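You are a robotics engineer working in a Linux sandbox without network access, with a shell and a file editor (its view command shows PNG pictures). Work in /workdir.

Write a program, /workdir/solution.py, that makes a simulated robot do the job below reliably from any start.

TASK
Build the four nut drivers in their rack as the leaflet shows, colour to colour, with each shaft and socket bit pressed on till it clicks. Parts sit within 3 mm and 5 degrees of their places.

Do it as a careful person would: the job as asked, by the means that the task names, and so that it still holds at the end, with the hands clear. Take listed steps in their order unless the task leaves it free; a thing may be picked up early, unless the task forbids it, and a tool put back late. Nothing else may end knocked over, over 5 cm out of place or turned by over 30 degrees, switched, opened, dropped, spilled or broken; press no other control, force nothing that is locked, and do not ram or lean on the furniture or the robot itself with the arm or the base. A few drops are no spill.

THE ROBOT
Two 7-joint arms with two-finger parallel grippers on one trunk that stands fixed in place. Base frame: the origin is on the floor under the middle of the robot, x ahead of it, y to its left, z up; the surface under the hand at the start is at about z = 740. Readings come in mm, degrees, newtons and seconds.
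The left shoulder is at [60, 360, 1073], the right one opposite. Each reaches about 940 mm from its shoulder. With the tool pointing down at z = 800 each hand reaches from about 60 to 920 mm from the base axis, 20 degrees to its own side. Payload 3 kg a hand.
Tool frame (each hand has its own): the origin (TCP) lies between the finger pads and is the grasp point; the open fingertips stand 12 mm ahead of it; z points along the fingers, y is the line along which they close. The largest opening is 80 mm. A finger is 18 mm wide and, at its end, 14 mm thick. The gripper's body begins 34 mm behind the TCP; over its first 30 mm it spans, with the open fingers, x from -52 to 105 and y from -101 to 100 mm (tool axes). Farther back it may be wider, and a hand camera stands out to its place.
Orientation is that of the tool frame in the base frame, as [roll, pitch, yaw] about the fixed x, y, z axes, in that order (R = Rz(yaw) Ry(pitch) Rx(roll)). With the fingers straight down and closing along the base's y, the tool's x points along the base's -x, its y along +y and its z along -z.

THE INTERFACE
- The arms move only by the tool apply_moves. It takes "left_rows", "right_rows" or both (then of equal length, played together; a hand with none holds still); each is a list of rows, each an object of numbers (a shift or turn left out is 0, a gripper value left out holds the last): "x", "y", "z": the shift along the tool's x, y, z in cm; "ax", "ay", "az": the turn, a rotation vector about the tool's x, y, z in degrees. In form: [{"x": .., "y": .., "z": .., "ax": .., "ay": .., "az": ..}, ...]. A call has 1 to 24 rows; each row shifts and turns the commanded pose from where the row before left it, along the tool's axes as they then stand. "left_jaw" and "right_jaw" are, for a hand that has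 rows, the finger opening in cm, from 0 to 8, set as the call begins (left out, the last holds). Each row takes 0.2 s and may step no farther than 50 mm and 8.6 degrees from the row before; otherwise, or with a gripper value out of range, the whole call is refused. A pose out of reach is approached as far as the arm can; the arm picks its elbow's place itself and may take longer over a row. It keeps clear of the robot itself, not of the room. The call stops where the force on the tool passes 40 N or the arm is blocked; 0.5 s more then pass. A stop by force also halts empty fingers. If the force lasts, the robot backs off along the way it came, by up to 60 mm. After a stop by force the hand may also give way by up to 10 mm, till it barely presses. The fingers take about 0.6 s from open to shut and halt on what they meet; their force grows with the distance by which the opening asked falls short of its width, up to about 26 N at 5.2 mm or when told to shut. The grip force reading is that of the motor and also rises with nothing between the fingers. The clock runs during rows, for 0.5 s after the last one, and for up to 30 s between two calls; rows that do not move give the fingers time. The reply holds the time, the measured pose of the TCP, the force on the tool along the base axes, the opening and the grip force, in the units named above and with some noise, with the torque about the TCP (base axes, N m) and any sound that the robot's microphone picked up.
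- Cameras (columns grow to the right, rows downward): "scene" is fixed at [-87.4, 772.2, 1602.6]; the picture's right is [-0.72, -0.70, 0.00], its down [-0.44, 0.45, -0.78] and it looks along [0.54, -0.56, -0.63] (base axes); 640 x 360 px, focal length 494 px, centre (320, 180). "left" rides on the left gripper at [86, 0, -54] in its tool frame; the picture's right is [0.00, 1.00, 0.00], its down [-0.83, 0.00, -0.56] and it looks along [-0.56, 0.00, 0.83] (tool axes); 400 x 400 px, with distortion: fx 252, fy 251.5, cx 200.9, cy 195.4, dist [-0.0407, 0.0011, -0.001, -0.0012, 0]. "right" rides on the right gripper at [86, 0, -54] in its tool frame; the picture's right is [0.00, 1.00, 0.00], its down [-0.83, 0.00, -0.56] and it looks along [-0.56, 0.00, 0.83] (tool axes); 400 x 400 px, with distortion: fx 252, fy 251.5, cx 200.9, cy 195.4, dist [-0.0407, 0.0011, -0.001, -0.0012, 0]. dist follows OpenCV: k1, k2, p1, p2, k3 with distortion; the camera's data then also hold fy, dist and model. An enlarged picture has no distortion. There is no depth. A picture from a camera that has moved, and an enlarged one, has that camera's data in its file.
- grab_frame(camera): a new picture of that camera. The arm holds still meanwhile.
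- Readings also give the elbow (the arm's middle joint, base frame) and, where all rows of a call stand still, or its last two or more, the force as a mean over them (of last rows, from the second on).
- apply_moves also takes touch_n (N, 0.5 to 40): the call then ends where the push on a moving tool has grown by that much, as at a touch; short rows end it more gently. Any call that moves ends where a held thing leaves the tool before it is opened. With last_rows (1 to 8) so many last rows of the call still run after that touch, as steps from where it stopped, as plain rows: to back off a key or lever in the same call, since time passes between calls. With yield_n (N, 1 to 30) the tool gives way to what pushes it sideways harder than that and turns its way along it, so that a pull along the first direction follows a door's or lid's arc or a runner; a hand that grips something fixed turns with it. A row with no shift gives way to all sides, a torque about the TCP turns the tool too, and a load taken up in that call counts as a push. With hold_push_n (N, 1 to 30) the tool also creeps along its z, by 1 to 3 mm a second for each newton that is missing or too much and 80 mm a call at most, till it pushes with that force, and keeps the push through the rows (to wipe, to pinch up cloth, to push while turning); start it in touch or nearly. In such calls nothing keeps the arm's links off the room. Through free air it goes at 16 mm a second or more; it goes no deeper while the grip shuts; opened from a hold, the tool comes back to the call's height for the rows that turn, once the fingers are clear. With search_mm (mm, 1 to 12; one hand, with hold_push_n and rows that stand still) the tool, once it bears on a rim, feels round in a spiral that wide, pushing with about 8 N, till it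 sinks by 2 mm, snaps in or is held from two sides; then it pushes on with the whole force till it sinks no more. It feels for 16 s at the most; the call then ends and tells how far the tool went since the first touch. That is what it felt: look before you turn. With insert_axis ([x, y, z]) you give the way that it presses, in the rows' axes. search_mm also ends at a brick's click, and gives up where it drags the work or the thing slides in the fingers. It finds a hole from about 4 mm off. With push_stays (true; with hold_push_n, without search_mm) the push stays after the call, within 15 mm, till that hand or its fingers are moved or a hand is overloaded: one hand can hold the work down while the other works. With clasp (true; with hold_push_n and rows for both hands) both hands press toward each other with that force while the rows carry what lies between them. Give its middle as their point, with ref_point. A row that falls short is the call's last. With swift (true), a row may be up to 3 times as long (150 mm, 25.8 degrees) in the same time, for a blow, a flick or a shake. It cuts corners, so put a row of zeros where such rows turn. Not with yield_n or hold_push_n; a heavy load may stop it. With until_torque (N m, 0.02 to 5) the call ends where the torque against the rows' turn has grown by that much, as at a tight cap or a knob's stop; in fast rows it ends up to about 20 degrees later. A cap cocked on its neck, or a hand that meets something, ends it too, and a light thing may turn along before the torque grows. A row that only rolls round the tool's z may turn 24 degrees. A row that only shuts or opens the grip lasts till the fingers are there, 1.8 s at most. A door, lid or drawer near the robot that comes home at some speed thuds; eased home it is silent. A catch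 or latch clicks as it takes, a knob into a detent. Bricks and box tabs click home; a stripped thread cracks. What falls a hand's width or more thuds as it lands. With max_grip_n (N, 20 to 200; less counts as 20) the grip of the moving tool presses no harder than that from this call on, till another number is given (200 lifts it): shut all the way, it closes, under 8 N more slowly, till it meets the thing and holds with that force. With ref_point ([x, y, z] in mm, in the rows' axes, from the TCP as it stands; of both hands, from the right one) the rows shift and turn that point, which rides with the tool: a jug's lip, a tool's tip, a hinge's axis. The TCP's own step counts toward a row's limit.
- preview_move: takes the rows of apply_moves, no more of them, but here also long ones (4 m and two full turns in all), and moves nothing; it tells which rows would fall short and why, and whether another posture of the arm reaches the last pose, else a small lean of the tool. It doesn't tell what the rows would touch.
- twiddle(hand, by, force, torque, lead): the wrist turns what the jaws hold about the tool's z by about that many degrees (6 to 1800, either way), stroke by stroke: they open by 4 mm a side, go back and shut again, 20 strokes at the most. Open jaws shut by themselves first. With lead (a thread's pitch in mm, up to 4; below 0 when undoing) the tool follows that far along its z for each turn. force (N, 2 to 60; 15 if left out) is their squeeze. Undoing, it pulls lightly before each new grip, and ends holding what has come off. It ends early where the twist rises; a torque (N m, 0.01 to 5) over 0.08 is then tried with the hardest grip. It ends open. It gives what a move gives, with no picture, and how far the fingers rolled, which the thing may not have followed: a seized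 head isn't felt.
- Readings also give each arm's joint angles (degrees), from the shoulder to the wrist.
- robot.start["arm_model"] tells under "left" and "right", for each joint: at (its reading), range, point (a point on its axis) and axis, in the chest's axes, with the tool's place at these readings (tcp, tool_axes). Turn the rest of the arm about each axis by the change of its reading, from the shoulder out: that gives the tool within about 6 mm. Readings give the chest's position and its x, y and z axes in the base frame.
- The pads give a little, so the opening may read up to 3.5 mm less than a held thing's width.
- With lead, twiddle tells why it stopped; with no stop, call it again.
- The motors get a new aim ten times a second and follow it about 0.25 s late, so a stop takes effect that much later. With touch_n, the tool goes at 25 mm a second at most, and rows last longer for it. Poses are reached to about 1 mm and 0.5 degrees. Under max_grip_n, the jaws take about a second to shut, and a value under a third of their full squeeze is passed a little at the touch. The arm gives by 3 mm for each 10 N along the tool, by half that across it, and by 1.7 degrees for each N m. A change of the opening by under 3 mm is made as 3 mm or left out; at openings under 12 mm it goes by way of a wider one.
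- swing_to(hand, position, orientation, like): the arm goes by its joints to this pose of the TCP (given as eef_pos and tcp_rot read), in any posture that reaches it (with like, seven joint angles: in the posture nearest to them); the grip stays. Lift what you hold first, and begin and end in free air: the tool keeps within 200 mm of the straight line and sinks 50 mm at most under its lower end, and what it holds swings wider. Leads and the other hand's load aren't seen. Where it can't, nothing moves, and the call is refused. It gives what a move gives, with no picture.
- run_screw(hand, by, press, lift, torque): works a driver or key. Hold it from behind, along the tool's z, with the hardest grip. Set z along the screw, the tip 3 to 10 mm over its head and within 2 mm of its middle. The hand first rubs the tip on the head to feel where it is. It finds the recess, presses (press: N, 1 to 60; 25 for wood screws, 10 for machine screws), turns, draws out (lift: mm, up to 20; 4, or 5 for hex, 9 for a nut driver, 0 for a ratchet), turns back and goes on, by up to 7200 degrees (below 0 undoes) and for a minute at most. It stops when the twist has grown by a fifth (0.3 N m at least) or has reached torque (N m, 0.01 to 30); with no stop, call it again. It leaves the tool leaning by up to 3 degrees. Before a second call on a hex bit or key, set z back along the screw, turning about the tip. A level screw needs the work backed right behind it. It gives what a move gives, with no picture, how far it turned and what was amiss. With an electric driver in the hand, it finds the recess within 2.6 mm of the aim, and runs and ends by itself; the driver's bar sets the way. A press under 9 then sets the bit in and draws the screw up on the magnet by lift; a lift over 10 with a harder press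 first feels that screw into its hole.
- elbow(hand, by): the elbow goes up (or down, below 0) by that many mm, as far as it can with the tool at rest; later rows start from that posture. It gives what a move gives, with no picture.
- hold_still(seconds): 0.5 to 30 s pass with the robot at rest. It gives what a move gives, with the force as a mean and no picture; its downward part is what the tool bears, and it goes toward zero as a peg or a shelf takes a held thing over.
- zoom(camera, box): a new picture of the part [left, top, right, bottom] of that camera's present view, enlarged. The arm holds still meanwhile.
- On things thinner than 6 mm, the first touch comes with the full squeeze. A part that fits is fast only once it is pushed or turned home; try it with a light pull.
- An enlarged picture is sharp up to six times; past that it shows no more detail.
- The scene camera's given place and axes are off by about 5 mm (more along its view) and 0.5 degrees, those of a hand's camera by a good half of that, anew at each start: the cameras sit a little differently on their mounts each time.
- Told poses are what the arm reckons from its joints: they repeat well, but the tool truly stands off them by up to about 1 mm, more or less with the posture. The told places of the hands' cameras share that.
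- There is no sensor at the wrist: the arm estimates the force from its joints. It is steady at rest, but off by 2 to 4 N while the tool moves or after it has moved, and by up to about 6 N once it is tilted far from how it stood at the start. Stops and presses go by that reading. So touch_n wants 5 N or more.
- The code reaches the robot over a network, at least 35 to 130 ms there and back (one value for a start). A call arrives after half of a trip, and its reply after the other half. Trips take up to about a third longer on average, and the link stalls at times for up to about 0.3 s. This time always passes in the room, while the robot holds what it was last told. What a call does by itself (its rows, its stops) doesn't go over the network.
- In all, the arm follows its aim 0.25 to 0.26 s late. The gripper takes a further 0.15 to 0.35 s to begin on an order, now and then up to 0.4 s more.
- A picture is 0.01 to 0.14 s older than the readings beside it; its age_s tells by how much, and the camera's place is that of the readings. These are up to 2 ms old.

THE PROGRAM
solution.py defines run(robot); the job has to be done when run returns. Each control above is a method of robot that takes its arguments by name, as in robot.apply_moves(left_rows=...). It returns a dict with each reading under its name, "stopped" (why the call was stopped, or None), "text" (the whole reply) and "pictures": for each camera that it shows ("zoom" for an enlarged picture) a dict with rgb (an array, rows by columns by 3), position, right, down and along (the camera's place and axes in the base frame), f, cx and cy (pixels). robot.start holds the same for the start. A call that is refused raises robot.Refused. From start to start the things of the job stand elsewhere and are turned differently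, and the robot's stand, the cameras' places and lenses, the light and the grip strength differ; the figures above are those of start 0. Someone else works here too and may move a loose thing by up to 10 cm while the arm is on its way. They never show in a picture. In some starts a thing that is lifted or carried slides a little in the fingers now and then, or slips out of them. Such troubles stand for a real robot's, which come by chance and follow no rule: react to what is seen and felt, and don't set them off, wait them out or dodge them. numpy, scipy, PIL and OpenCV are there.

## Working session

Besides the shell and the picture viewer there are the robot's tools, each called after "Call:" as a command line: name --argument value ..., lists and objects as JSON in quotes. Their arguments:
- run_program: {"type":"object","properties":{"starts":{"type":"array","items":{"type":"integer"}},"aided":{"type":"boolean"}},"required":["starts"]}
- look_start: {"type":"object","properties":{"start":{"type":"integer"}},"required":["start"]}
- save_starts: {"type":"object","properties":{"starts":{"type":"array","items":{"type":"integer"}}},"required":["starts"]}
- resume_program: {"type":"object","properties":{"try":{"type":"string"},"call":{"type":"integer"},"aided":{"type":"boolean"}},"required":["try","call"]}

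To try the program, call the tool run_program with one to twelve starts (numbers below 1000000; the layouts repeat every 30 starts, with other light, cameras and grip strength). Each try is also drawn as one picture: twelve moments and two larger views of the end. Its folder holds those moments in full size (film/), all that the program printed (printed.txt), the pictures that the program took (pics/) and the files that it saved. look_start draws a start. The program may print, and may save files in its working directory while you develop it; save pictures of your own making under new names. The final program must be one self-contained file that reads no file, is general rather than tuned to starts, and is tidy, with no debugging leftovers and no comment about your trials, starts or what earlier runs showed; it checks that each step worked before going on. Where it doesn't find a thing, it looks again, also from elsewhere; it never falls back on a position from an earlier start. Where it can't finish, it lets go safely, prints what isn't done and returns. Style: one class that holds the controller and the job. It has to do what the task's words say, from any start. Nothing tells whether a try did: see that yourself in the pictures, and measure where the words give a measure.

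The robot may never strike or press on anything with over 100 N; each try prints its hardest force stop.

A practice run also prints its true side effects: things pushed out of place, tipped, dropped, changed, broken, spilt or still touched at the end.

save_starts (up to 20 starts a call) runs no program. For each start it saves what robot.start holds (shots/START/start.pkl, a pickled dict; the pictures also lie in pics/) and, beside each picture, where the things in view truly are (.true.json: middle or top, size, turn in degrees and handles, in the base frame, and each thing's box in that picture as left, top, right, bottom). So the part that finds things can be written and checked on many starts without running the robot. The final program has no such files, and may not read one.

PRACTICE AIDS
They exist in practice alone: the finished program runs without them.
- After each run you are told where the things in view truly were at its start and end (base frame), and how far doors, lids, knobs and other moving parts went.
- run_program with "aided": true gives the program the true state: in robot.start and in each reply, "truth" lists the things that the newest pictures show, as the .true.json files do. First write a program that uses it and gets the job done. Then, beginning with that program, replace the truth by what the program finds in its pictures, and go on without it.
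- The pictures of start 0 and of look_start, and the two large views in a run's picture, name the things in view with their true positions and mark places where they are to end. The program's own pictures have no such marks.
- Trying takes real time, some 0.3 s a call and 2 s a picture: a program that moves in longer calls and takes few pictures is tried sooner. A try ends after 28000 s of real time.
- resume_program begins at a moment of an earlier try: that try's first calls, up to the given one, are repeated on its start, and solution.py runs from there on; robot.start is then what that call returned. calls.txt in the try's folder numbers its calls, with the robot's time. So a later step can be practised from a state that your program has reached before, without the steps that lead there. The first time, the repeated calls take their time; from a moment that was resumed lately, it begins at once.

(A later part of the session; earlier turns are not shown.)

```bash
cd /workdir && cat src/e_room.py src/f_find.py
```

```text
    # ------------------------------------------------------------ the room, and ways through it

    def ground(self):
        table = solids(ORIGIN, [((0, -1500, TABLE - 100), (2000, 1500, TABLE))])
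        return np.concatenate([table, solids(self.board, [BOARD])]) if self.board else table

    def seat(self, part):
        """Where the base of a part belongs."""
        return to_world(self.rack, (0, HOLE_Y[part.colour], HOLE_FLOOR + SIZES[part.kind].base))

    def things(self, without=(), finished=False):
        """All that stands on the table, as solids; if finished, as it will stand once the handles and shafts are in."""
        found = [self.clutter]
        if self.rack:
            pegs = [((-83, y - 3, 0), (-77, y + 3, 6)) for y in PEG_Y]
            ribs = [((x, y - 15, 0), (x + 11, y + 15, 9)) for y in CRADLE_Y.values() for x in (-7, 58)]
            found += [solids(self.board, [STAND] + pegs + ribs), solids(self.rack, RACK)]
        for part in self.parts.values():
            if finished:
                found.append(solids((self.seat(part), self.rack[1]), bounds(part.shape)))
            if part.state != 'held' and part.pose is not None and (part.kind == 'bit' or not finished) and all(part is not other for other in without):
                found.append(solids((part.pose[0], frame(part.pose[1][:, 2], self.board[1][:, 1] / 10 + EZ)), bounds(part.shape)))
        return np.concatenate(found)

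    def hand_solids(self, hand, poses, width=None):
        """A hand and what it holds, at one pose or a stack of them."""
        sets = [solids(poses, gripper_boxes(self.width(hand) if width is None else width))]
        if self.held[hand]:
            sets.append(solids(compose(poses, self.held[hand].grip), bounds(self.held[hand].part.shape)))
        return np.concatenate(sets, -3)

    def arm_solids(self, hand):
        return np.concatenate([self.hand_solids(hand, self.pose(hand)), forearms(self.chain[hand], self.joints(hand))[0]])

    def room(self, hand):
        """Everything that a hand has to stay clear of."""
        return np.concatenate([self.ground(), self.things(), self.arm_solids(OTHER[hand])])

    def ease(self, hand, poses, merit, room, most=60):
        """The merits of poses, less what their postures lack; only the most promising are tried, the rest get -inf."""
        tried, result = ranked(merit, most), np.full(len(merit), -np.inf)
        if len(tried):
            q, margin = postures(self.chain[hand], some(poses, tried))
            fine = (margin > 4) & (clearance(forearms(self.chain[hand], q), room, 10) > 3)
            result[tried[fine]] = (merit[tried] - np.maximum(0, 25 - margin) / 4)[fine]
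        return result

    def gaps(self, hand, q, room):
        """How far a hand, what it holds and its forearm stay from the room in each posture."""
        chain = self.chain[hand]
        p, R = forward(chain, q)[:2]
        return np.minimum(clearance(self.hand_solids(hand, (p, R)), room), clearance(forearms(chain, q), room) + 8)

    def exits(self, hand, pose, q, room):
        """The clear straight ways out of a pose, each as (cost, pose at its end, posture there)."""
        ways = [-length * pose[1][:, 2] for length in (0, 30, 70, 120, 190)] + [length * EZ for length in (35, 70, 120, 190)]
        ways += [np.array([-110, 0, 120]), 120 * (EZ - pose[1][:, 2])]
        ways = np.unique(np.round(ways), axis=0)
        p = pose[0] + (ways[:, None] * np.linspace(0, 1, 12)[:, None]).reshape(-1, 3)
        q, margin = solve(self.chain[hand], (p, np.tile(pose[1], (len(p), 1, 1))), np.tile(q, (len(p), 1)), 8)
        gaps = np.where(margin > 0, self.gaps(hand, q, room), -99).reshape(-1, 12)
        # A part is best carried low, and well back from the table's edge.
        costs = np.linalg.norm(ways, axis=1) + (np.maximum(0, -2 * ways[:, 0]) + ways[:, 2]) * bool(self.held[hand])
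        return [(cost, shifted(pose, way), end) for cost, way, gap, end in zip(costs, ways, gaps, q[11::12])
                if not way.any() or gap[1:].min() > min(gap[0], 5) - 1]

    def route(self, hand, goal):
        """The cheapest clear way to a pose: straight out, a swing of the joints, straight in.

        Returns the swing's ends and postures, or None. A held part goes along a straight line where it can."""
        chain, room, best = self.chain[hand], self.room(hand), (-np.inf,)
        pairs = itertools.product(self.exits(hand, self.aim[hand], self.joints(hand), room),
                                  self.exits(hand, goal, postures(chain, some(goal, None))[0], room))
        for (_, a, qa), (_, b, qb) in sorted(pairs, key=lambda pair: pair[0][0] + pair[1][0]):
            q = np.linspace(qa, qb, int(np.degrees(abs(qb - qa)).sum() / 5) + 2)
            if self.held[hand]:
                straight, margin = solve(chain, (np.linspace(a[0], b[0], len(q)), forward(chain, q)[1]), q, 8)
                q = straight if margin.min() > 0 else q
            best = max(best, (self.gaps(hand, q, room).min(), a, b, q), key=lambda way: way[0])
            if best[0] > 25:
                break
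        return best[1:] if best[0] > 8 else None

    def travel(self, hand, *goals):
        """Goes to the first of the poses that has a clear way, and returns it."""
        for goal in goals:
            if not apart(self.pose(hand), goal):
                return goal
            way = self.route(hand, goal)
            if way:
                if apart(self.aim[hand], way[0]):
                    self.move(hand, way[0])
                self.swing(hand, *way[1:])
                if apart(way[1], goal):
                    self.move(hand, goal)
                return goal
        raise Setback(f'the {hand} hand has no clear way')

    def park(self, hand):
        self.travel(hand, PARK[hand])

    def parked(self, hand):
        """A parked arm, as solids."""
        q = postures(self.chain[hand], some(PARK[hand], None))[0]
        return np.concatenate([solids(PARK[hand], gripper_boxes(80)), forearms(self.chain[hand], q)[0]])

    def vantage(self, hand, target, elevations, distances, liking, pitches=(0,), room=None):
        """The best tool poses for looking at a target; liking rates the lines of sight.

        The first elevation, distance and pitch of the tool are liked best."""
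        room, mount = self.room(hand) if room is None else room, self.lens[hand].mount
        heading, elevation, distance, pitch = grid(range(0, 360, 15), elevations, distances, pitches)
        sight, R = (turn(EZ, heading) @ turn(EY, elevation))[..., 0], turn(EZ, heading) @ turn(EY, -pitch) @ DOWN
        eye = target - sight * distance[:, None]
        poses = eye - R @ mount[0], R
        gaps = clearance(self.hand_solids(hand, poses, 80), room)
        in_sight = clearance(rods(eye, target - 25 * sight, 1), np.concatenate([self.things(), self.arm_solids(OTHER[hand])]), 12)
        merit = (liking(sight) + gaps / 10 + np.clip(in_sight, -4, 12) / 1.5 - abs(distance - distances[0]) / 25
                 - abs(elevation - elevations[0]) / 8 - abs(pitch - pitches[0]) / 8)
        return best_of(poses, self.ease(hand, poses, np.where(gaps > 18, merit, -np.inf), room, 150))

    def look_at(self, target, distance, liking=lambda sight: 6 * sight[:, 0], hand=None, elevations=(62, 54, 70)):
        """Takes a free hand's camera to where it sees the target from above, and returns that hand."""
        nearer = 'left' if target[1] > 0 else 'right'
        for hand in [hand] if hand else [h for h in (nearer, OTHER[nearer]) if not self.held[h]]:
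            if abs(self.pose(OTHER[hand])[0][1] - target[1]) < 330:
                self.park(OTHER[hand])
            poses = self.vantage(hand, target, elevations, distance + np.array([0, 50, 110]), liking)
            if poses:
                self.travel(hand, *poses)
                self.jaws(hand, 80)
                return hand
        raise Setback('there is no place to look from')

    # ------------------------------------------------------------ finding things

    def find_board(self):
        """Finds the board by the pattern of its handles and shafts; returns the views."""
        marks, views = [], []
        for colour in COLOURS:
            y = CRADLE_Y[colour]
            marks += [(colour, [(x, y + dy, 13) for x in (-10, 25, 60) for dy in (-8, 8)], 1),
                      (colour, [(x, y + dy, 13) for x in (-10, 60) for dy in (-22, 22)] + [(-28, y, 13), (88, y, 13)], -1),
                      (colour, [(-80, STAND_Y[colour], z) for z in (45, 60)], .4)]
        for x, y in ((600, 170), (750, 280), (450, 280)):
            views += [self.glance(self.look_at(np.array([x, y * side, TABLE]), 480, hand=hand)) for hand, side in SIDE.items()]
            self.board, merit = lay_out(marks, views, (560, 0, BOARD_TOP), (240, 280, 36))
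            self.log('board', self.board, merit)
            if merit > 2:
                return views
        self.board = None
        raise Setback('the board is not to be seen')

    @staticmethod
    def place_rack(views, near):
        """The rack's rough pose, by its colour patches and dark holes, and how well it shows there."""
        marks = []
        for colour, y in HOLE_Y.items():
            marks += [(colour, [(x, y + dy, z) for x, z in ((-32, 3), (-26, 3), (-21, 15)) for dy in (-13, 0, 13)], 1),
                      (colour, [(-29, y - 26, 3), (-29, y + 26, 3), (-44, y, 3), (-21, y, 34)], -1),
                      ('dark', [(0, y, RACK_TOP)], .3), ('dark', [(0, y + dy, RACK_TOP) for dy in (-22, 22)], -.3)]
        return lay_out(marks, views, near, (110, 110, 36))

    def find_rack(self):
        """Looks at the rack and places it, by the handles in it and its empty holes; returns a view of its surroundings."""
        for distance in (300, 390):
            hand, before = self.look_at(self.rack[0], distance), self.rack
            view = self.glance(hand)
            pose, merit = self.place_rack([view], self.rack[0])
            self.move_rack(pose)
            close, pairs = self.close_up(hand, to_world(pose, [(0, y, z) for y in (-96, 96) for z in (46, 105)]), 25), []
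            for colour, y in HOLE_Y.items():
                thing = model('rack', 'dark', pose, holes=[y], pivot=np.array([0, y, RACK_TOP]))
                if self.parts['handle', colour].state == 'seated':
                    thing = self.parts['handle', colour]
                if self.refit(thing, close, 10):
                    pairs.append((y * EY, middle(thing)))
            self.move_rack(aligned(pairs) if len(pairs) > 1 else pose if merit > 2.5 else before)
            self.log('rack', self.rack, pose, len(pairs), merit)
            if len(pairs) > 1 or merit > 2.5:
                return view
        raise Setback('the rack is not to be seen')

    def move_rack(self, pose):
        self.rack = pose
        for part in self.parts.values():
            if part.state == 'seated':
                self.mark_seated(part)

    def find_clutter(self, views):
        """Notes the leaflet behind the board, and any large coloured thing beside it, as solids."""
        lean = turn(EY, 26)
        marks = [('pale', [lean @ (0, y, 6) for y in range(-200, 201, 25)], 1), ('pale', [(-7, y, 0) for y in range(-200, 201, 25)], -1),
                 ('pale', [lean @ (0, y, z) for y in (-203, 203) for z in (10, 30, 50)], .5),
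                 ('pale', [lean @ (0, y, z) for y in (-218, 218) for z in (10, 30, 50)], -.5)]
        foot, merit = lay_out(marks, views, to_world(self.board, (220, 0, TABLE - BOARD_TOP)), (100, 220, 30))
        self.log('leaflet', foot, merit)
        self.clutter = np.concatenate([solids((foot[0], foot[1] @ lean), [((-1, -218, -5), (10, 218, 305))]),
                                       solids(foot, [((60, -218, 0), (200, 218, 120))])])
        x, y = grid(range(-200, 361, 40), range(-560, 561, 40))
        cells = to_world(self.board, np.column_stack([x, y, 0 * x])[(abs(x) > 140) | (abs(y) > 335)])
        points = cells[:, None] + np.column_stack(grid((-15, -5, 5, 15), (-15, -5, 5, 15), [10]))
        shares = [(sample(tinted(view, colour), project(view, points)) * in_picture(project(view, points))).mean(1)
                  for view in views for colour in COLOURS]
        cells = cells[np.max(shares, 0) > .6]
        self.clutter = np.concatenate([self.clutter, solids((cells, np.eye(3)), [((-25, -25, -10), (25, 25, 90))])[:, 0]])

    def survey(self):
        """Finds everything on the table. Handles and shafts are looked for where the board keeps them, just before each is taken."""
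        for hand in SIDE:
            self.jaws(hand, 80)
            self.move(hand, shifted(self.aim[hand], EZ * max(0, 1080 - self.aim[hand][0][2])))
        views = self.find_board()
        self.rack = self.place_rack(views, to_world(self.board, (45, 0, 0)))[0]
        self.find_clutter(views)
        pairs = []
        for hand, side in SIDE.items():
            self.park(OTHER[hand])
            self.calibrate(hand)
            self.look_at(to_world(self.board, (20, 230 * side, 0)), 330, lambda sight: -6 * sight[:, 0], hand)
            views.append(self.glance(hand))
            places = {colour: np.array([25, y, 13]) for colour, y in CRADLE_Y.items() if y * side > 0}
            close = self.close_up(hand, to_world(self.board, list(places.values())), 60)
            for colour, place in places.items():
                handle = self.parts['handle', colour]
                handle.pose = posed(handle, to_world(self.board, place), self.board[1][:, 0])
                if self.refit(handle, close, 12):
                    handle.state = 'loose'
                    pairs.append((place, middle(handle)))
        if len(pairs) > 2:
            self.board = aligned(pairs)
        for colour, y in STAND_Y.items():
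            shaft = self.parts['shaft', colour]
            shaft.pose, shaft.state = (to_world(self.board, (-80, y, 3)), self.board[1]), 'loose'
        views.append(self.find_rack())
        self.find_clutter(views)
        for part in self.parts.values():
            if part.state == 'unseen':
                self.attempt(self.search, part, views[::-1])

    def refit(self, part, view, reach):
        """Places a part that rests at a known height by one view; tells whether it is there."""
        before = part.pose
        slide(part, view, reach, ways=LEVEL)
        part.doubt = np.eye(3), (2, 2, .3), (.7, .7, 6)
        fit([part], [view], self.standing())
        self.log('refit', part, before)
        if quality(part) < .5:
            part.pose = before
        return quality(part) >= .5

    def standing(self):
        return [part for part in self.parts.values() if part.state in ('loose', 'seated')]

    def mark_seated(self, part):
        part.pose, part.state = (self.seat(part), self.rack[1]), 'seated'

    def sits(self, part, hands):
        """Whether a part shows in its place to one of the hands' cameras."""
        others = [other for other in self.standing() if other is not part]
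        for hand in hands:
            guess = model(part.kind, part.colour, (self.seat(part), self.rack[1]), (np.eye(3), (2, 2, 2), (2, 2, .1)))
            view = self.close_up(hand, ends(guess), 20)
            slide(guess, view, 9, others)
            fit([guess], [view], others)
            self.log('sits', guess, guess.pose[0] - self.seat(part))
            if quality(guess) > .3:
                return True
        return False

    def inspect(self, parts):
        """Looks at the rack from its front, and if need be from aslant; returns those of the parts that are not in their places."""
        for heading in (0, 40):
            if parts:
                target = to_world(self.rack, (0, np.mean([HOLE_Y[part.colour] for part in parts]), 110))
                along = turn(EZ, heading) @ self.rack[1][:, 0]
                hand = self.look_at(target, 300, lambda sight: 20 * sight @ along, elevations=(35, 45, 55))
                parts = [part for part in parts if not self.sits(part, [hand])]
        return parts

    def strays(self, view, colour):
        """The patches of a colour in a view that nothing known accounts for."""
        grown, y = np.array([-3, 3])[:, None], HOLE_Y[colour]
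        known = [solids(part.pose, bounds(part.shape) + grown) for part in self.standing() if part.colour == colour]
        patches = solids(self.rack, [((-39, y - 20, 2), (-20, y + 20, 4)), ((-22, y - 20, 3), (-20, y + 20, 27))])
        return blobs(view, colour, np.concatenate(known + [patches, self.clutter]))

    def floor(self, point):
        """The height of what a thing at a point would rest on."""
        fixed = np.concatenate([self.ground(), solids(self.board, [STAND]), solids(self.rack, RACK)])
        over = (abs(np.einsum('nij,nj->ni', fixed[:, 2:4], point - fixed[:, 0])) < fixed[:, 1, :2]).all(1)
        return tops(fixed)[over & (tops(fixed) < point[2])].max(initial=TABLE)

    def on_seat(self, part):
        return np.linalg.norm((part.pose[0] - self.seat(part))[:2]) < 5 and part.pose[1][2, 2] > .98

    def search(self, part, views=()):
        """Looks for a part in the given views, round where it was last, then all over the table; each time from other sides."""
        last = self.board[0] if part.pose is None else middle(part) * (1, 1, 0) + BOARD_TOP * EZ
        if part.pose is not None and np.linalg.norm((last - self.seat(part))[:2]) < 30 and not self.inspect([part]):
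            self.mark_seated(part)
            part.state = 'seated' if part.clicked or part.kind == 'handle' else 'loose'
            return
        places = to_world(self.board, np.column_stack(grid((-100, 130), (-110, 110, -330, 330, -560, 560), [0])))
        places = [(last, 0), (last, 80), (last, -80)] + [(place, 0) for place in sorted(places, key=lambda place: np.linalg.norm(place - last))]
        part.searches += 1
        tried = []
        for view in views:
            if part.state == 'unseen':
                self.follow_up(part, view, tried)
        for place, aside in places:
            inward = turn(EZ, aside + (0, 0, 50, -50)[part.searches]) @ unit((self.rack[0] - place) * (1, .3, 0))
            if part.state == 'unseen':
                self.attempt(lambda: self.follow_up(part, self.glance(self.look_at(place, 300, lambda sight: 12 * sight @ inward)), tried))
        if part.state == 'unseen':
            raise Setback('it is nowhere to be seen')
        part.searches = 0

    def follow_up(self, part, view, tried):
        """Takes a closer look at the patches in a view that may be a part, unless their spots were tried twice already."""
        usual, likely = {'handle': (26, 70), 'shaft': (12, 28), 'bit': (13, 16)}[part.kind], []
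        for blob in self.strays(view, part.colour):
            spot = at_height(blob, BOARD_TOP + 8)
            size = blob.size * np.linalg.norm(spot - blob.eye)
            if .2 * usual[0] < size[0] < 2.2 * usual[0] and .3 * usual[1] < size[1] < 2.2 * usual[1] and np.linalg.norm(spot - self.board[0]) < 700:
                likely.append((abs(np.log(size / usual)).sum(), spot, blob))
        self.log('strays', part, [r[:2] for r in likely])
        for _, spot, blob in sorted(likely, key=lambda entry: entry[0])[:3]:
            if part.state == 'unseen' and sum(np.linalg.norm(spot - old) < 20 for old in tried) < 2:
                tried.append(spot)
                self.attempt(self.identify, part.colour, blob)

    def identify(self, colour, blob):
        """Looks at a patch of colour from two or three sides, till it is clear which part it is and how it lies."""
        views, seen, sights, hand = [], [], [], None
        spot, ends_of_sight = at_height(blob, BOARD_TOP + 8), [at_height(blob, z) for z in (TABLE, TABLE + 70)]
        size = blob.size * np.linalg.norm(spot - blob.eye)

        def liking(sight):
            """First from where the patch was seen, then from other sides."""
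            return np.min([np.minimum(angle(sight, old), 45) / 2 for old in sights], 0) + sight[:, 0] if sights else 6 * sight @ blob.sight

        def unlikeness(other):
            return (abs(np.log(other.size.prod() * np.sum((spot - other.eye) ** 2) / size.prod()))
                    + np.linalg.norm(np.cross(spot - other.eye, other.sight)) / 20)

        for _ in range(3):
            hand = self.look_at(spot, 190, liking, hand, (55, 47, 63))
            view = self.close_up(hand, ends_of_sight, 24 + .8 * size[1])
            sights.append(unit(spot - view.eye))
            found = [other for other in self.strays(view, colour) if other.size[0] * np.linalg.norm(spot - view.eye) > 2.5]
            if found:
                views.append(view)
                seen.append(min(found, key=unlikeness))
                ends_of_sight = [at_height(seen[-1], z) for z in (TABLE, TABLE + 70)]
                spot = at_height(seen[-1], BOARD_TOP + 8)
            if not seen or len(seen) > 1 and found and self.recognise(colour, views, seen):
                return

    def recognise(self, colour, views, seen):
        """Notes which part a patch seen in several views is, and how it lies; tells whether that is clear."""
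        centre = crossing(np.array([b.eye for b in seen]), np.array([b.sight for b in seen]))
        planes = [np.cross(b.sight, b.along) for b in seen]
        axes = [unit(np.cross(*planes[-2:])), EZ, *turn(EZ, range(0, 180, 30)) @ unit(np.cross(planes[-1], EZ))]
        long = max(b.size[1] * np.linalg.norm(centre - b.eye) for b in seen)
        guesses = []
        for kind in KINDS:
            if self.parts[kind, colour].state in ('unseen', 'loose') and (long > 24 if kind == 'handle' else long < 45):
                for axis in axes + [-axis for axis in axes[:3] if kind == 'handle']:
                    guess = model(kind, colour, None, (np.eye(3), (5, 5, 5), (20, 20, 20)))
                    guess.pose = posed(guess, centre, axis)
                    others = [other for other in self.standing() if other is not self.parts[kind, colour]]
                    triangulate(guess, views, others)
                    guesses.append(guess)
        if not guesses:
            return False
        best = max(guesses, key=lambda g: quality(g) + (.05 * np.clip(neck_at_top(g, views), -2, 0) if g.kind == 'handle' else 0))
        self.log('identify', best, [(g.kind[0], round(quality(g), 2)) for g in sorted(guesses, key=quality)[-4:]], (neck_at_top if best.kind == 'handle' else marks_at_top)(best, views))
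        part, at, axis, enough = self.parts[best.kind, colour], middle(best), best.pose[1][:, 2], .6
        floor, size = self.floor(at), SIZES[best.kind]
        if best.kind != 'handle' and marks_at_top(best, views) < 0:
            axis = -axis
        if abs(at[2] - floor - thickness(best) / 2) < 4.5 and abs(axis[2]) < .14:
            at, axis, enough = np.array([*at[:2], floor + thickness(best) / 2]), unit(axis * (1, 1, 0)), .5
            best.doubt = np.eye(3), (2, 2, .05), (.1, .1, 5)
        elif abs(at[2] - floor - size.length / 2) < 9 and abs(axis[2]) > .97:
            if best.kind == 'bit':
                best.pose = np.array([*at[:2], floor]), np.eye(3)
                axis = -EZ * np.sign(sum(squareness(best, view, 25) for view in views))
            at, axis = np.array([*at[:2], floor + (size.middle if axis[2] > 0 else size.length - size.middle)]), EZ * np.sign(axis[2])
            best.doubt, enough = (np.eye(3), (2, 2, .05), (.1, .1, .1)), .4
        best.pose = posed(best, at, axis)
        fit([best], views, [other for other in self.standing() if other is not part])
        self.log('found' if quality(best) > enough else 'unclear', best)
        if quality(best) > enough:
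            part.pose, part.state = posed(part, middle(best), best.pose[1][:, 2]), 'loose'
            if self.on_seat(part) and (part.clicked or part.kind == 'handle'):
                self.mark_seated(part)
        return quality(best) > enough
```

```bash
cd /workdir && cat src/b_vision.py; cat sm.py
```

```text
# ---------------------------------------------------------------- pictures

def project(view, points):
    local = (points - view.eye) @ view.axes.T
    return view.f * local[..., :2] / np.maximum(local[..., 2:], 1) + view.centre


def rays(view, pixels):
    flat = (np.asarray(pixels, float) - view.centre) / view.f
    return unit(np.concatenate([flat, np.ones_like(flat[..., :1])], -1) @ view.axes)


def in_picture(pixels, rim=3):
    return ((pixels > rim) & (pixels < 399 - rim)).all(-1)


def sample(image, pixels):
    flat = pixels.reshape(len(pixels), -1, 2).astype(np.float32)
    values = cv2.remap(image, flat, None, cv2.INTER_LINEAR, borderMode=cv2.BORDER_REPLICATE)
    return values.reshape(pixels.shape[:-1] + image.shape[2:])


def channel(view, name):
    """How strongly each pixel has one of the four colours or is pale like paper (0 to 1), or how dark it is."""
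    if name not in view.channels:
        r, g, b = cv2.split(cv2.GaussianBlur(view.rgb, (0, 0), .7))
        total = r + g + b + (40 if name == 'red' else 15)
        u, v = (r - g) / total, (b - g) / total
        value = {'red': lambda: np.minimum(u + v - .03, u - .05) / .33,
                 'yellow': lambda: np.minimum(-v - .08 - .25 * u, 3 * u + .15) / .22,
                 'green': lambda: np.minimum(.08 - u, .06 - 2 * v) / .3,
                 'blue': lambda: (v - .35 * u + .12) / .3,
                 'pale': lambda: np.minimum(1 - abs(u) / .15, total / 300),
                 'dark': lambda: 1 - np.log(total / 15) / 4}[name]()
        view.channels[name] = 4 * value if name == 'dark' else np.clip(value, 0, 1)
    return view.channels[name]


def tinted(view, colour):
    """Which pixels have a colour. Grey things lie partway between the wood and blue or green."""
    return (channel(view, colour) > {'blue': .65, 'green': .55}.get(colour, .4)).astype(np.uint8)


def cast(shape, eye, directions):
    """Follows rays from an eye to a turned part (in its own frame): the distance, and whether the spot is coloured."""
    s0, s1, r0 = shape[:-1, 0], shape[1:, 0], shape[:-1, 1]
    slope = (shape[1:, 1] - r0) / (s1 - s0)
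    rise, radius = directions[:, 2:], r0 + slope * (eye[2] - s0)
    a = (directions[:, :2] ** 2).sum(1, keepdims=True) - (slope * rise) ** 2
    b = directions[:, :2] @ eye[:2, None] - slope * rise * radius
    square = b * b - a * (eye[:2] @ eye[:2] - radius ** 2)
    t = (-b + np.sqrt(np.maximum(square, 0)) * np.array([-1, 1])[:, None, None]) / np.where(abs(a) < 1e-12, 1e-12, a)
    height = eye[2] + t * rise
    t = np.where((square > 0) & (height >= s0) & (height <= s1) & (t > 0), t, np.inf).min(0)
    return t.min(1), np.isfinite(t.min(1)) & (shape[t.argmin(1), 2] > 0)


def hidden(view, points):
    """Whether one of the view's screens (the hands, the rack, the stand) stands before each point, or round it."""
    middles, halves, axes = view.screens[:, 0], view.screens[:, 1], view.screens[:, 2:]
    eye = np.einsum('nij,nj->ni', axes, view.eye - middles)
    step = np.einsum('nij,pj->pni', axes, points - view.eye) + 1e-9
    t0, t1 = (-halves - eye) / step, (halves - eye) / step
    enter, leave = np.minimum(t0, t1).max(2), np.maximum(t0, t1).min(2)
    return ((enter < leave) & (enter < 1) & (leave > 0)).any(1)


def turned_outline(shape, eye):
    """Where a turned part's colour ends as seen from the eye: points, normals that point out of the colour,
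    and how far inside that edge is expected to show, since gloss washes the colour out along the flanks."""
    points, tangents, inset = [], [], []
    reach, bearing = np.hypot(eye[0], eye[1]), np.arctan2(eye[1], eye[0])
    for i, (s0, r0, coloured) in enumerate(shape[:-1]):
        if r0 > 0 and (coloured or shape[i - 1, 2]):
            ring = circle(int(5 * r0) + 12)
            points.append(ring * r0 + s0 * EZ)
            tangents.append(np.cross(EZ, ring))
            inset += [0] * len(ring)
        s1, r1 = shape[i + 1, :2]
        slope = (r1 - r0) / (s1 - s0)
        cosine = (r0 + slope * (eye[2] - s0)) / max(reach, 1e-6)
        if coloured and s1 - s0 > 1 and abs(cosine) < 1:
            heights = np.arange(s0 + .5, s1, 1.)[:, None]
            for flank in bearing + np.arccos(cosine) * np.array([-1, 1]):
                out = np.array([np.cos(flank), np.sin(flank), 0])
                points.append(out * (r0 + slope * (heights - s0)) + heights * EZ)
                tangents.append(np.tile(EZ + slope * out, (len(heights), 1)))
                inset += [.025 * r0] * len(heights)
    points = np.vstack(points)
    normals = unit(np.cross(np.vstack(tangents), points - eye))
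    _, coloured = cast(shape, eye, unit(np.vstack([points + .06 * normals, points - .06 * normals]) - eye))
    ahead, behind = coloured.reshape(2, -1)
    keep = ahead != behind
    return points[keep], np.where(behind[:, None], normals, -normals)[keep], np.array(inset)[keep]


def drawn_outline(points, tangents, outward, eye):
    normals = unit(np.cross(tangents, points - eye))
    return points, normals * np.sign((normals * outward).sum(1, keepdims=True)), np.zeros(len(points))


def rims(middles, radius, eye):
    """The outline of level circles."""
    ring = np.tile(circle(36), (len(middles), 1))
    return drawn_outline(np.repeat(np.reshape(middles, (-1, 3)), 36, 0) + radius * ring, np.cross(EZ, ring), ring, eye)


def strokes(lines, eye):
    """The outline of straight edges, each given as (from, to, the direction that leaves the dark side)."""
    lines = np.array(lines, float)
    share = np.linspace(.15, .85, 10)[:, None]
    points = np.vstack([a + (b - a) * share for a, b, _ in lines])
    return drawn_outline(points, np.repeat(lines[:, 1] - lines[:, 0], 10, 0), np.repeat(lines[:, 2], 10, 0), eye)


def outline(thing, view, others=()):
    """The edges that a thing should show in a view: points and normals in the base frame, pixels and pixel normals,
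    insets, and which of them are bare: rims of steel, that may be lighter or darker than what lies beside them."""
    eye = to_local(thing.pose, view.eye)
    if thing.kind == 'rack':
        edges = rims([(0, y, RACK_TOP) for y in thing.holes], HOLE_RADIUS, eye)
    else:
        edges = strokes(thing.lines, eye) if thing.kind == 'lines' else turned_outline(thing.shape, eye)
    faces = [end * EZ for end, out in ((0, -1), (25, 1)) if thing.kind == 'bit' and out * unit(eye - end * EZ)[2] > .72]
    points, normals, inset = map(np.concatenate, zip(edges, rims(faces, BIT_RADIUS.get(thing.colour, 0) - .5, eye)))
    bare = np.arange(len(points)) >= len(edges[0])
    points, normals = to_world(thing.pose, points), normals @ thing.pose[1].T
    pixels = project(view, points)
    keep = in_picture(pixels)
    if thing.kind != 'lines':
        keep &= ~hidden(view, points)
    for other in others:
        if other is not thing and other.shape is not None:
            for side in (-1.5, 1.5):
                sight = (points + side * normals - view.eye) @ other.pose[1]
                distance, coloured = cast(other.shape, to_local(other.pose, view.eye), unit(sight))
                keep &= (distance > np.linalg.norm(sight, axis=1)) & (bare | ~coloured | (other.colour != thing.colour))
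    return points[keep], normals[keep], pixels[keep], unit(normals[keep] @ view.axes[:2].T), inset[keep], bare[keep]


def scale(view, point):
    """Pixels for each mm at a point."""
    return view.f / max((point - view.eye) @ view.axes[2], 10)


def slide(thing, view, reach, others=(), ways=None):
    """Shifts a thing along the given ways, or else across the line of sight, to where its outline lies best on the picture."""
    points, normals, _, across, inset, bare = outline(thing, view, others)
    if len(points) < 12:
        return np.zeros(3)
    every = len(points) // 90 + 1
    points, across, bare = (points - normals * inset[:, None])[::every], across[::every], bare[::every]
    k = scale(view, points.mean(0))
    ways = frame(points.mean(0) - view.eye, view.axes[1]).T[:2] if ways is None else np.atleast_2d(ways)
    step = max(1., min(.5 * k, reach * k / 10), reach * k / 30 * (len(ways) - 1))
    ticks = np.arange(-int(reach * k / step), int(reach * k / step) + 1) * step / k
    shifts = np.column_stack(grid(*[ticks] * len(ways))) @ ways
    pixels, gap = project(view, points + shifts[:, None]), (step + 1) * across
    images = [cv2.GaussianBlur(channel(view, name), (0, 0), step / 2) for name in (thing.colour, 'dark')]
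    coloured, shaded = (sample(image, pixels - gap) - sample(image, pixels + gap) for image in images)
    merit = (np.clip(np.where(bare, abs(shaded) / 2, coloured), -.6, .6) * in_picture(pixels)).mean(1)
    shift = shifts[(merit - .03 * (shifts ** 2).sum(1) / reach ** 2).argmax()]
    thing.pose = shifted(thing.pose, shift)
    return shift


def align(view, thing, reach, others):
    """Shifts a view so that it shows a thing where that is taken to be: the two arms do not quite agree on places."""
    shift = slide(thing, view, reach, others)
    thing.pose, view.eye, view.doubt = shifted(thing.pose, -shift), view.eye - shift, 2


def find_edges(view, name, pixels, across, bare, reach):
    """For each pixel, how far along its normal the channel drops most steeply, and by how much."""
    n = int(reach) + 4
    ticks = np.arange(-n, n + 1.)
    line = pixels[:, None] + ticks[:, None] * across[:, None]
    sideways = across[:, None, ::-1] * (1.5, -1.5)
    kernel = np.array([[.25, .4, .35, 0, -.35, -.4, -.25]], np.float32)
    coloured, shaded = (cv2.filter2D(sum(sample(channel(view, which), line + k * sideways) for k in (-1, 0, 1)) / 3, -1, kernel)
                        for which in (name, 'dark'))
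    drop, ticks = np.where(bare[:, None], np.tanh(abs(shaded)) / 2, coloured)[:, 3:-3], ticks[3:-3]
    best = (drop * np.exp(-.5 * (ticks / reach) ** 2))[:, 1:-1].argmax(1) + 1
    before, peak, after = (drop[np.arange(len(drop)), best + k] for k in (-1, 0, 1))
    bend = np.minimum(before - 2 * peak + after, -1e-4)
    return ticks[best] + np.clip(.5 * (before - after) / bend, -1, 1), peak


def fit(things, views, others=()):
    """Moves the things, within their doubts, till their outlines lie on the edges in the views.

    Each view may shift as a whole by its own doubt, so that things seen together are placed well relative to each other.
    Sets each thing's pose and, for each view, its match: the share of its outline that was found."""
    n, everything = len(things), list(things) + list(others)
    eyes = [view.eye for view in views]
    gloss = 6 * n + 3 * len(views)
    state = np.zeros(gloss + n * len(views))
    prior = np.eye(len(state))
    for i, thing in enumerate(things):
        axes, place, lean = thing.doubt
        prior[6 * i:6 * i + 3, 6 * i:6 * i + 3] = axes / np.square(place) @ axes.T
        prior[6 * i + 3:6 * i + 6, 6 * i + 3:6 * i + 6] = axes / np.radians(lean) ** 2 @ axes.T
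    prior[6 * n:gloss, 6 * n:gloss] = np.diag(np.repeat([view.doubt ** -2. for view in views], 3))
    starts = [thing.pose for thing in things]
    pivots = [middle(thing) for thing in things]
    for reach in (2, 2, 1.2, .8, .5, .5, .35, .35):
        normal, pull = prior.copy(), -prior @ state
        for (i, thing), (j, view) in itertools.product(enumerate(things), enumerate(views)):
            thing.match = thing.match if j else [0.] * len(views)
            points, normals, pixels, across, inset, bare = outline(thing, view, everything)
            if len(points) < 12:
                thing.match[j] = None
                continue
            k = scale(view, points.mean(0))
            offset, drop = find_edges(view, thing.colour, pixels, across, bare, max(3., reach * k))
            distance = np.linalg.norm(points - view.eye, axis=1)
            miss = (rays(view, pixels + offset[:, None] * across) * normals).sum(1) * distance
            miss += inset * (1 + state[gloss + j * n + i])
            noise = .06 + .4 / k
            weight = np.clip(drop / .3, 0, 1) ** 2 / (1 + (miss / max(noise, reach / 2.5)) ** 2) ** 2 / (6 * noise ** 2)
            rows = np.zeros((len(points), len(state)))
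            rows[:, 6 * i:6 * i + 3] = normals
            rows[:, 6 * i + 3:6 * i + 6] = np.cross(points - pivots[i] - state[6 * i:6 * i + 3], normals)
            rows[:, 6 * n + 3 * j:6 * n + 3 * j + 3] = -normals
            rows[:, gloss + j * n + i] = -inset
            normal += rows.T * weight @ rows
            pull += rows.T @ (weight * miss)
            filled = np.mean(bare | (sample(channel(view, thing.colour), pixels - max(3., 1.2 * k) * across) > .25))
            thing.match[j] = min(1, 2 * filled) * np.mean((drop > .1) * np.exp(-.5 * (miss / (2.5 * noise)) ** 2))
        state += np.linalg.solve(normal, pull)
        for i, thing in enumerate(things):
            R = Rotation.from_rotvec(state[6 * i + 3:6 * i + 6]).as_matrix() @ starts[i][1]
            thing.pose = pivots[i] + state[6 * i:6 * i + 3] - R @ thing.pivot, R
        for j, view in enumerate(views):
            view.eye = eyes[j] + state[6 * n + 3 * j:6 * n + 3 * j + 3]
    for view, eye in zip(views, eyes):
        view.fitted_eye, view.eye = view.eye, eye


def model(kind, colour, pose=None, doubt=None, **more):
    """A thing to fit. Its doubt is (axes, mm along each, degrees about each)."""
    shape = None if kind in ('rack', 'lines') else profile(kind, colour)
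    more.setdefault('pivot', EZ * (SIZES[kind].middle if kind in SIZES else 90 if kind == 'driver' else 0))
    return SimpleNamespace(kind=kind, colour=colour, pose=pose, doubt=doubt, shape=shape, match=[], **more)


def middle(thing):
    return to_world(thing.pose, thing.pivot)


def thickness(part):
    return 2 * part.shape[:, 1].max()


def ends(thing):
    return to_world(thing.pose, np.outer(thing.shape[[0, -1], 0], EZ))


def posed(thing, at, axis):
    """The pose that puts the middle of a part at a point, with its z along the axis."""
    R = frame(axis, np.cross(axis, EZ) + .01 * EY)
    return at - R @ thing.pivot, R


def quality(thing):
    """The mean match over the views that could show a thing."""
    return np.mean([match for match in thing.match if match is not None] or [0.])


def marks_at_top(part, views):
    """How much more a part's surface changes where its top and base differ than it would if it lay the other way round."""
    size, changes, ring = SIZES[part.kind], np.zeros(2), circle(36)
    heights = np.linspace(*{'shaft': (78, 91), 'bit': (-1.2, 1.5)}[part.kind], 8)[:, None, None]
    radius = .9 * np.interp(2 * size.middle - heights.min(), *part.shape[:, :2].T)
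    for view in views:
        facing = ring[ring @ unit(to_local(part.pose, view.eye) - part.pivot) > .45]
        strips = [to_world(part.pose, radius * facing + h * EZ) for h in (heights, 2 * size.middle - heights)]
        if len(facing) and all(in_picture(project(view, s)).all() and hidden(view, s.reshape(-1, 3)).mean() < .2 for s in strips):
            light = np.log(cv2.GaussianBlur(view.rgb, (0, 0), .8) + 15)
            changes += [abs(np.diff(sample(light, project(view, s)), axis=0)).mean() for s in strips]
    return (changes[0] - changes[1]) / (changes.sum() + 1e-6)


def neck_at_top(handle, views):
    """By how many mm a handle's colour is narrower where its neck should be than it is as near the other end."""
    heights, radii = (values.reshape(2, -1, 1) for values in grid((74, 75, 76, 77, 78, 8, 7, 6, 5, 4), np.arange(-15.75, 16, .5)))
    widths = []
    for view in views:
        points = to_world(handle.pose, heights * EZ + radii * unit(np.cross(EZ, to_local(handle.pose, view.eye))))
        pixels = project(view, points)
        shown = (in_picture(pixels) & ~hidden(view, points.reshape(-1, 3)).reshape(2, -1)).all(0)
        values = sample(channel(view, handle.colour), pixels)
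        full = np.minimum(1, values / (np.percentile(values, 70, axis=1, keepdims=True) * .6 + .01))
        widths.append(32 * (full * shown).mean(1))
    return np.diff(np.mean(widths, 0))[0]


def lay_out(marks, views, near, spans):
    """The level pose within spans (x, y, yaw) of a point that best puts marks (channel, points, weight) on the views."""
    best = np.array([*near[:2], 0.])
    for spans, steps in ((spans, (7, 7, 3)), ((8, 8, 4), (1.5, 1.5, .5))):
        xs, ys, yaws = (b + step * np.arange(-(span // step), span // step + 1) for b, span, step in zip(best, spans, steps))
        x, y = grid(xs, ys)
        places = np.column_stack([x, y, np.full(len(x), near[2])])[:, None]
        merit = np.zeros((len(yaws), len(x)))
        for (i, yaw), view, (name, points, weight) in itertools.product(enumerate(yaws), views, marks):
            pixels = project(view, places + np.array(points) @ turn(EZ, yaw).T)
            merit[i] += weight * (sample(channel(view, name), pixels) * in_picture(pixels)).mean(1)
        i, k = np.unravel_index(merit.argmax(), merit.shape)
        best = np.array([x[k], y[k], yaws[i]])
    return (places[k, 0], turn(EZ, yaws[i])), merit.max()


def blobs(view, colour, known):
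    """The patches of a colour outside the known solids: each with its line of sight, long axis and angular size."""
    mask = tinted(view, colour)
    signs = np.column_stack(grid(*[(-1, 1)] * 3))
    for solid in known:
        corners = solid[0] + signs * solid[1] @ solid[2:]
        if ((corners - view.eye) @ view.axes[2]).min() > 10:
            cv2.fillConvexPoly(mask, cv2.convexHull(project(view, corners).round().astype(np.int32)), 0)
    gap = int(3 * scale(view, view.eye + 250 * view.axes[2])) | 1
    count, labels = cv2.connectedComponents(cv2.morphologyEx(mask, cv2.MORPH_CLOSE, np.ones((gap, gap), np.uint8)))
    found = []
    for k in range(1, count):
        pixels = np.argwhere(labels == k)[:, ::-1]
        if len(pixels) > 8:
            spread, axes = np.linalg.eigh(np.cov(pixels.T))
            sight = rays(view, pixels.mean(0) + np.outer([0, 1], axes[:, 1]))
            shrink = (sight[0] @ view.axes[2]) ** 1.5 / view.f
            found.append(SimpleNamespace(eye=view.eye, sight=sight[0], along=unit(sight[1] - sight[0]),
                                         size=np.sqrt(12 * abs(spread)) * shrink))
    return found


def at_height(blob, z):
    return blob.eye + blob.sight * (z - blob.eye[2]) / min(blob.sight[2], -.05)


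def crossing(points, directions):
    """The point nearest to some lines."""
    across = np.eye(3) - directions[:, :, None] * directions[:, None]
    return np.linalg.solve(across.sum(0), np.einsum('nij,nj->i', across, points))


def triangulate(thing, views, others):
    """Finds a roughly placed thing in each of several views by itself, then fits it to them all."""
    start, sights = thing.pose, []
    for view in views:
        thing.pose, view.doubt = start, .8
        slide(thing, view, 10, others)
        sights.append(unit(middle(thing) - view.eye))
    thing.pose = shifted(thing.pose, crossing(np.array([view.eye for view in views]), np.array(sights)) - middle(thing))
    fit([thing], views, others)


def squareness(bit, view, height):
    """How much more the edges on one end face of a bit run like a square's than like a hexagon's."""
    radius = BIT_RADIUS[bit.colour]
    x, y = np.meshgrid(*[np.arange(-radius, radius, .2)] * 2)
    face = sample(channel(view, 'dark'), project(view, to_world(bit.pose, np.stack([x, y, 0 * x + height], -1))))
    along_y, along_x = np.gradient(cv2.GaussianBlur(face, (0, 0), 1.2))
    slopes = (along_x + 1j * along_y)[np.hypot(x, y) < radius - 1.5]
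    weight = np.minimum(abs(slopes), np.percentile(abs(slopes), 90)) ** 2 + 1e-12
    square, hexagon = (abs(weight @ np.exp(1j * corners * np.angle(slopes))) for corners in (4, 6))
    return (square - hexagon) / weight.sum()
import sys,re,glob
def short(l):
    l=re.sub(r'(\d)\.(\d)\d',r'\1.\2',l); l=re.sub(r'\s+',' ',l); l=l.replace('[ ','[').replace(' ]',']')
    l=re.sub(r' J \[.*?\]','',l); l=re.sub(r'stopped in row (\d+).*',r'STOP\1',l); return l.strip()
def lines(r):
    a,_,b=r.partition('.'); return open(glob.glob('/workdir/runs/%03d_start%s/log.txt'%(int(a),b))[0]).read().split('\n')
if __name__=='__main__':
    if '.' in sys.argv[1]:
        lo,hi=int(sys.argv[2]),int(sys.argv[3]); pat=sys.argv[4] if len(sys.argv)>4 else ''
        for l in lines(sys.argv[1]):
            m=re.match(r'#(\d+)',l)
            if (not m or lo<=int(m.group(1))<=hi) and re.search(pat,l) and l: print(short(l)[:250])
    else:
        for d in sorted(glob.glob('/workdir/runs/%03d_start*'%int(sys.argv[1]))):
            print('==',d.split('/')[-1],open(d+'/printed.txt').read().strip()[-200:]); cur=''; last=None; out=[]
            for l in open(d+'/log.txt'):
                m=re.search(r'plan: <(\w+) (\w+)',l)
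                if m: cur=m.group(1)[0]+m.group(2)[0]
                if re.search('SETBACK|no way|refused|Traceback|Error|touched|put down',l):
                    k=re.sub(r'^#\d+ v\d+ t\d+ ','',short(l)).replace('SETBACK: ','')
                    k=re.sub(r'(touched|put down|no way):.*',r'\1',k)[:70]
                    if (cur,k)==last: out[-1]+='+'
                    else: out.append('%s %s %s'%(l.split()[0],cur,k))
                    last=cur,k
            print('; '.join(out))
```

```bash
cd /workdir && python sm.py 27.43 560 660 | cut -c1-260; echo; python sm.py 27.34 470 495 | cut -c1-260
```

```text
#561 v103 t861 grip: left [574.2 -238.9 933.7] [-173.8 -0.2 140.0] F [-1.4 -1.1 1.2] w 11.2 snap
#572 v103 t879 observer: ([502.3 -133.9 1019.1] [-179.8 35.8 -120.]) 0
#573 v104 t879 slid: <red bit held [593.2 26.1 959.2] ax [-0. 0. 1.] m [np.float64(0.4), np.float64(0.7)]> 0 0.9 TRUE [595.0, 24.0, 958.0] tilt 0 err [-1.7 2.1 2.7]
#576 v106 t880 compare: <red bit held [594.7 24.5 936.5] ax [-0. 0. 1.] m [np.float64(0.7), np.float64(0.9)]> <red driver [594.6 27.0 851.9] ax [0.0 -0.0 1.] m [np.float64(0.7), np.float64(0.7)]> [[-0.0 0.0 0.0] [-0.4 -1.0 0.3]] TRUE [595.0, 24.0, 93
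#576 v106 t880 grip: [-2.1 0.1 26.2] [-0.0 0. 24.5] [-0. -0. -1.] [1.5 1.2 -0.0]
#582 v106 t887 touch 8.7: left [593.7 27.2 944.8] [180.0 0.1 135.0] F [-0.5 0.5 -1.1] w 11.2 STOP7
#583 v106 t888 turn 1.3: left [594.8 25.3 937.4] [-179.9 0.2 158.9] F [-1.4 -1.1 12.9] w 11.2
#584 v106 t890 press -0.5: left [595.7 24.7 935.6] [-179.9 0.8 158.9] F [-0.6 -2.0 21.2] w 11.2
#585 v106 t892 press -7.3: left [597.2 24.1 928.8] [-179.9 0.9 158.9] F [4.1 -3.9 25.8] w 11.6
#586 v106 t893 eased -7.5: left [596.6 24.1 928.6] [-179.8 0.9 159.0] F [4.4 -4.9 13.4] w 11.4
#587 v106 t894 SETBACK: build the left hand was stopped: the arm fell short
#592 v106 t903 observer: ([502.1 -134.1 1018.9] [-179.8 36. -120.]) 0
#593 v107 t903 slid: <red bit held [593.6 25.6 958.8] ax [0. 0. 1.] m [np.float64(0.7), np.float64(0.9)]> 0 0.3 TRUE [593.0, 27.0, 966.0] tilt 29 err [0.6 -1.3 -5.6]
#596 v109 t904 compare: <red bit held [594.0 25.5 944.6] ax [0. 0. 1.] m [np.float64(0.5), None]> <red driver [595.1 26.6 851.9] ax [0. 0. 1.] m [np.float64(0.7), np.float64(0.7)]> [[0.1 0.1 0.0] [-0.8 -1.3 0.4]] TRUE [593.0, 26.0, 947.0] tilt 29 err
#596 v109 t904 grip: [-2.4 0.7 20.7] [-2.1 0.1 26.2] [-0. -0. -1.] [1.6 1.1 -0.0]
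#599 v109 t910 touch -5.4: left [592.8 27.9 925.3] [-179.9 0.0 134.8] F [-0.1 0.1 0.3] w 11.4
#601 v110 t912 slid: <red bit held [594.8 26.3 935.6] ax [0. 0. 1.] m [np.float64(0.5), None]> 0 0.4 TRUE [594.0, 27.0, 937.0] tilt 29 err [0.8 -0.6 0.1]
#604 v112 t912 compare: <red bit held [595.5 26.7 938.7] ax [0. 0. 1.] m [np.float64(0.4), None]> <red driver [594.2 28.0 851.9] ax [0. 0. 1.] m [np.float64(0.7), np.float64(0.7)]> [[0.0 0.1 0.0] [-0.3 -1.4 0.5]] TRUE [594.0, 27.0, 941.0] tilt 29 err
#604 v112 t912 grip: [-2.4 1.1 20.6] [-2.4 0.7 20.7] [-0. -0. -1.] [0.7 2.6 -0.1]
#608 v112 t919 touch -4.8: left [591.8 29.3 925.8] [-179.9 0.0 134.8] F [-0.3 1.2 0.2] w 11.4
#610 v113 t920 slid: <red bit held [594.1 28.0 934.6] ax [0. 0. 1.] m [np.float64(0.4), None]> 0 0.5 TRUE [592.0, 29.0, 937.0] tilt 29 err [2.1 -0.9 -0.8]
#613 v115 t922 compare: <red bit held [593.4 27.5 938.8] ax [0. 0. 1.] m [np.float64(0.3), None]> <red driver [594.1 27.4 851.9] ax [0. 0. 1.] m [np.float64(0.7), np.float64(0.7)]> [[0.0 0.0 0.0] [-0.5 -1.3 0.3]] TRUE [593.0, 28.0, 941.0] tilt 29 err
#613 v115 t922 grip: [-2.4 0.1 20.5] [-2.4 1.1 20.6] [-0. -0. -1.] [0.7 1.9 -0.0]
#620 v115 t930 touch -4.9: left [591.9 29.4 925.6] [-179.8 0.0 134.7] F [-0.7 0.4 0.0] w 11.4
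#621 v115 t932 SETBACK: build it does not go in
#628 v116 t942 slid: <red bit held [513.6 -218.5 789.8] ax [-0. 0. 1.] m [np.float64(0.3), None]> 0 0.4 TRUE [512.0, -218.0, 790.0] tilt 28 err [1.6 -0.5 1.3]
#628 v116 t942 put down: ([510.5 -218.3 769.5] [-180. 0.1 179.7]) 13.4
#630 v116 t947 down: left [510.3 -218.4 772.1] [180.0 0.1 179.9] F [-1.0 -0.3 0.1] w 11.4 STOP7
#634 v117 t950 refit: <red bit loose [524.4 -218.1 760.0] ax [0. -0. 1.] m [np.float64(0.3)]> ([512.7 -218.3 749.] [0. 0. -0.5]) TRUE [521.0, -218.0, 755.0] tilt 90 err [3.4 -0.1 6.5]
#634 v117 t950 SETBACK: build it is not where it was
#639 v118 t959 strays: <red bit unseen [512.7 -218.3 760.] ax [0. -0. 1.] m [np.float64(0.3)]> [[0.3 [519.3 -218.7 757.]]] TRUE [521.0, -218.0, 755.0] tilt 90 err [-8.2 -0.3 6.5]
#645 v120 t966 identify: <red bit [518.0 -216.4 755.9] ax [1. -0.0 0.0] m [np.float64(0.8), np.float64(0.7)]> [[b 0.5] [b 0.6] [b 0.8] [b 0.8]] 0.5 TRUE [521.0, -218.0, 755.0] tilt 90 err [-1.4 1.5 1.0]
#645 v120 t966 found: <red bit [517.8 -216.1 755.1] ax [1. 0.0 -0.] m [np.float64(0.8), np.float64(0.7)]> TRUE [521.0, -218.0, 755.0] tilt 90 err [-1.7 1.8 0.1]
#645 v120 t966 plan: <red bit loose [517.8 -216.1 755.1] ax [1. 0.0 -0.] m [np.float64(0.3)]> right True -0.2 ([508.1 -216.2 762.6] [-180. -0. -179.7]) 24.2 1.3 [1.3 0. 7.5] TRUE [521.0, -218.0, 755.0] tilt 90 err [-1.7 1.8 0.1]
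#650 v121 t976 refit: <red bit loose [519.4 -218.2 755.0] ax [1. 0.0 -0.0] m [np.float64(0.9)]> ([508.3 -216.2 755.1] [-167. -90. -12.6]) TRUE [521.0, -218.0, 755.0] tilt 90 err [-0.0 -0.2 0.0]
#653 v121 t981 grip: right [509.9 -218.2 762.7] [179.9 -0.2 -179.7] F [0.5 -0.2 -1.0] w 11.4
#655 v121 t983 meeting: [([568.8 -248.5 909.] [-180. 88. -130.])] -5.9

#470 v84 t733 touch 3.2: right [496.0 -2.4 939.0] [-179.8 -0.8 -135.0] F [1.2 1.2 -0.3] w 14.3 snap STOP9
#471 v84 t733 eased 2.9: right [496.3 -2.4 938.7] [179.7 -1.0 -135.0] F [0.1 1.8 -0.5] w 14.3 snap
#475 v85 t736 sits: <green bit [494.4 -3.4 921.9] ax [0. 0.0 1.] m [np.float64(0.9)]> [1.1 -0.3 0.9] TRUE [495.0, -2.0, 924.0] tilt 1 err [-0.5 -1.3 -0.5]
#475 v85 t736 plan: <red bit loose [538.5 197.2 755.1] ax [0.9 0.1 -0.] m []> left False -9.1 ([540.0 197.4 762.6] [-180. 0. 6.3]) 24.2 12.5 [-12.5 -0. 7.5] TRUE [540.0, 197.0, 755.0] tilt 90 err [0.0 0.4 0.1]
#480 v86 t746 refit: <red bit loose [537.7 194.7 755.1] ax [0.9 0.1 0.] m [np.float64(0.9)]> ([526.6 195.9 755.1] [-179.3 -90. 5.6]) TRUE [540.0, 197.0, 755.0] tilt 90 err [-0.7 -2.0 0.1]
#486 v86 t753 touched: left [539.7 195.1 766.2] [179.9 -0.4 5.9] F [2.3 1.8 1.4] w 24.0 snap STOP9
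#488 v86 t755 touched: left [539.3 194.9 766.1] [179.8 -0.4 5.8] F [2.4 1.2 1.4] w 24.0 snap STOP4
#489 v86 t756 SETBACK: build the fingers met something
#495 v87 t763 strays: <red bit unseen [537.7 194.7 755.1] ax [0.9 0.1 0.] m [np.float64(0.9)]> [[0.3 [537.1 197.4 757.]] [2.3 [706.2 48.1 757.]]] TRUE [540.0, 197.0, 755.0] tilt 90 err [-0.7 -2.0 0.1]
```

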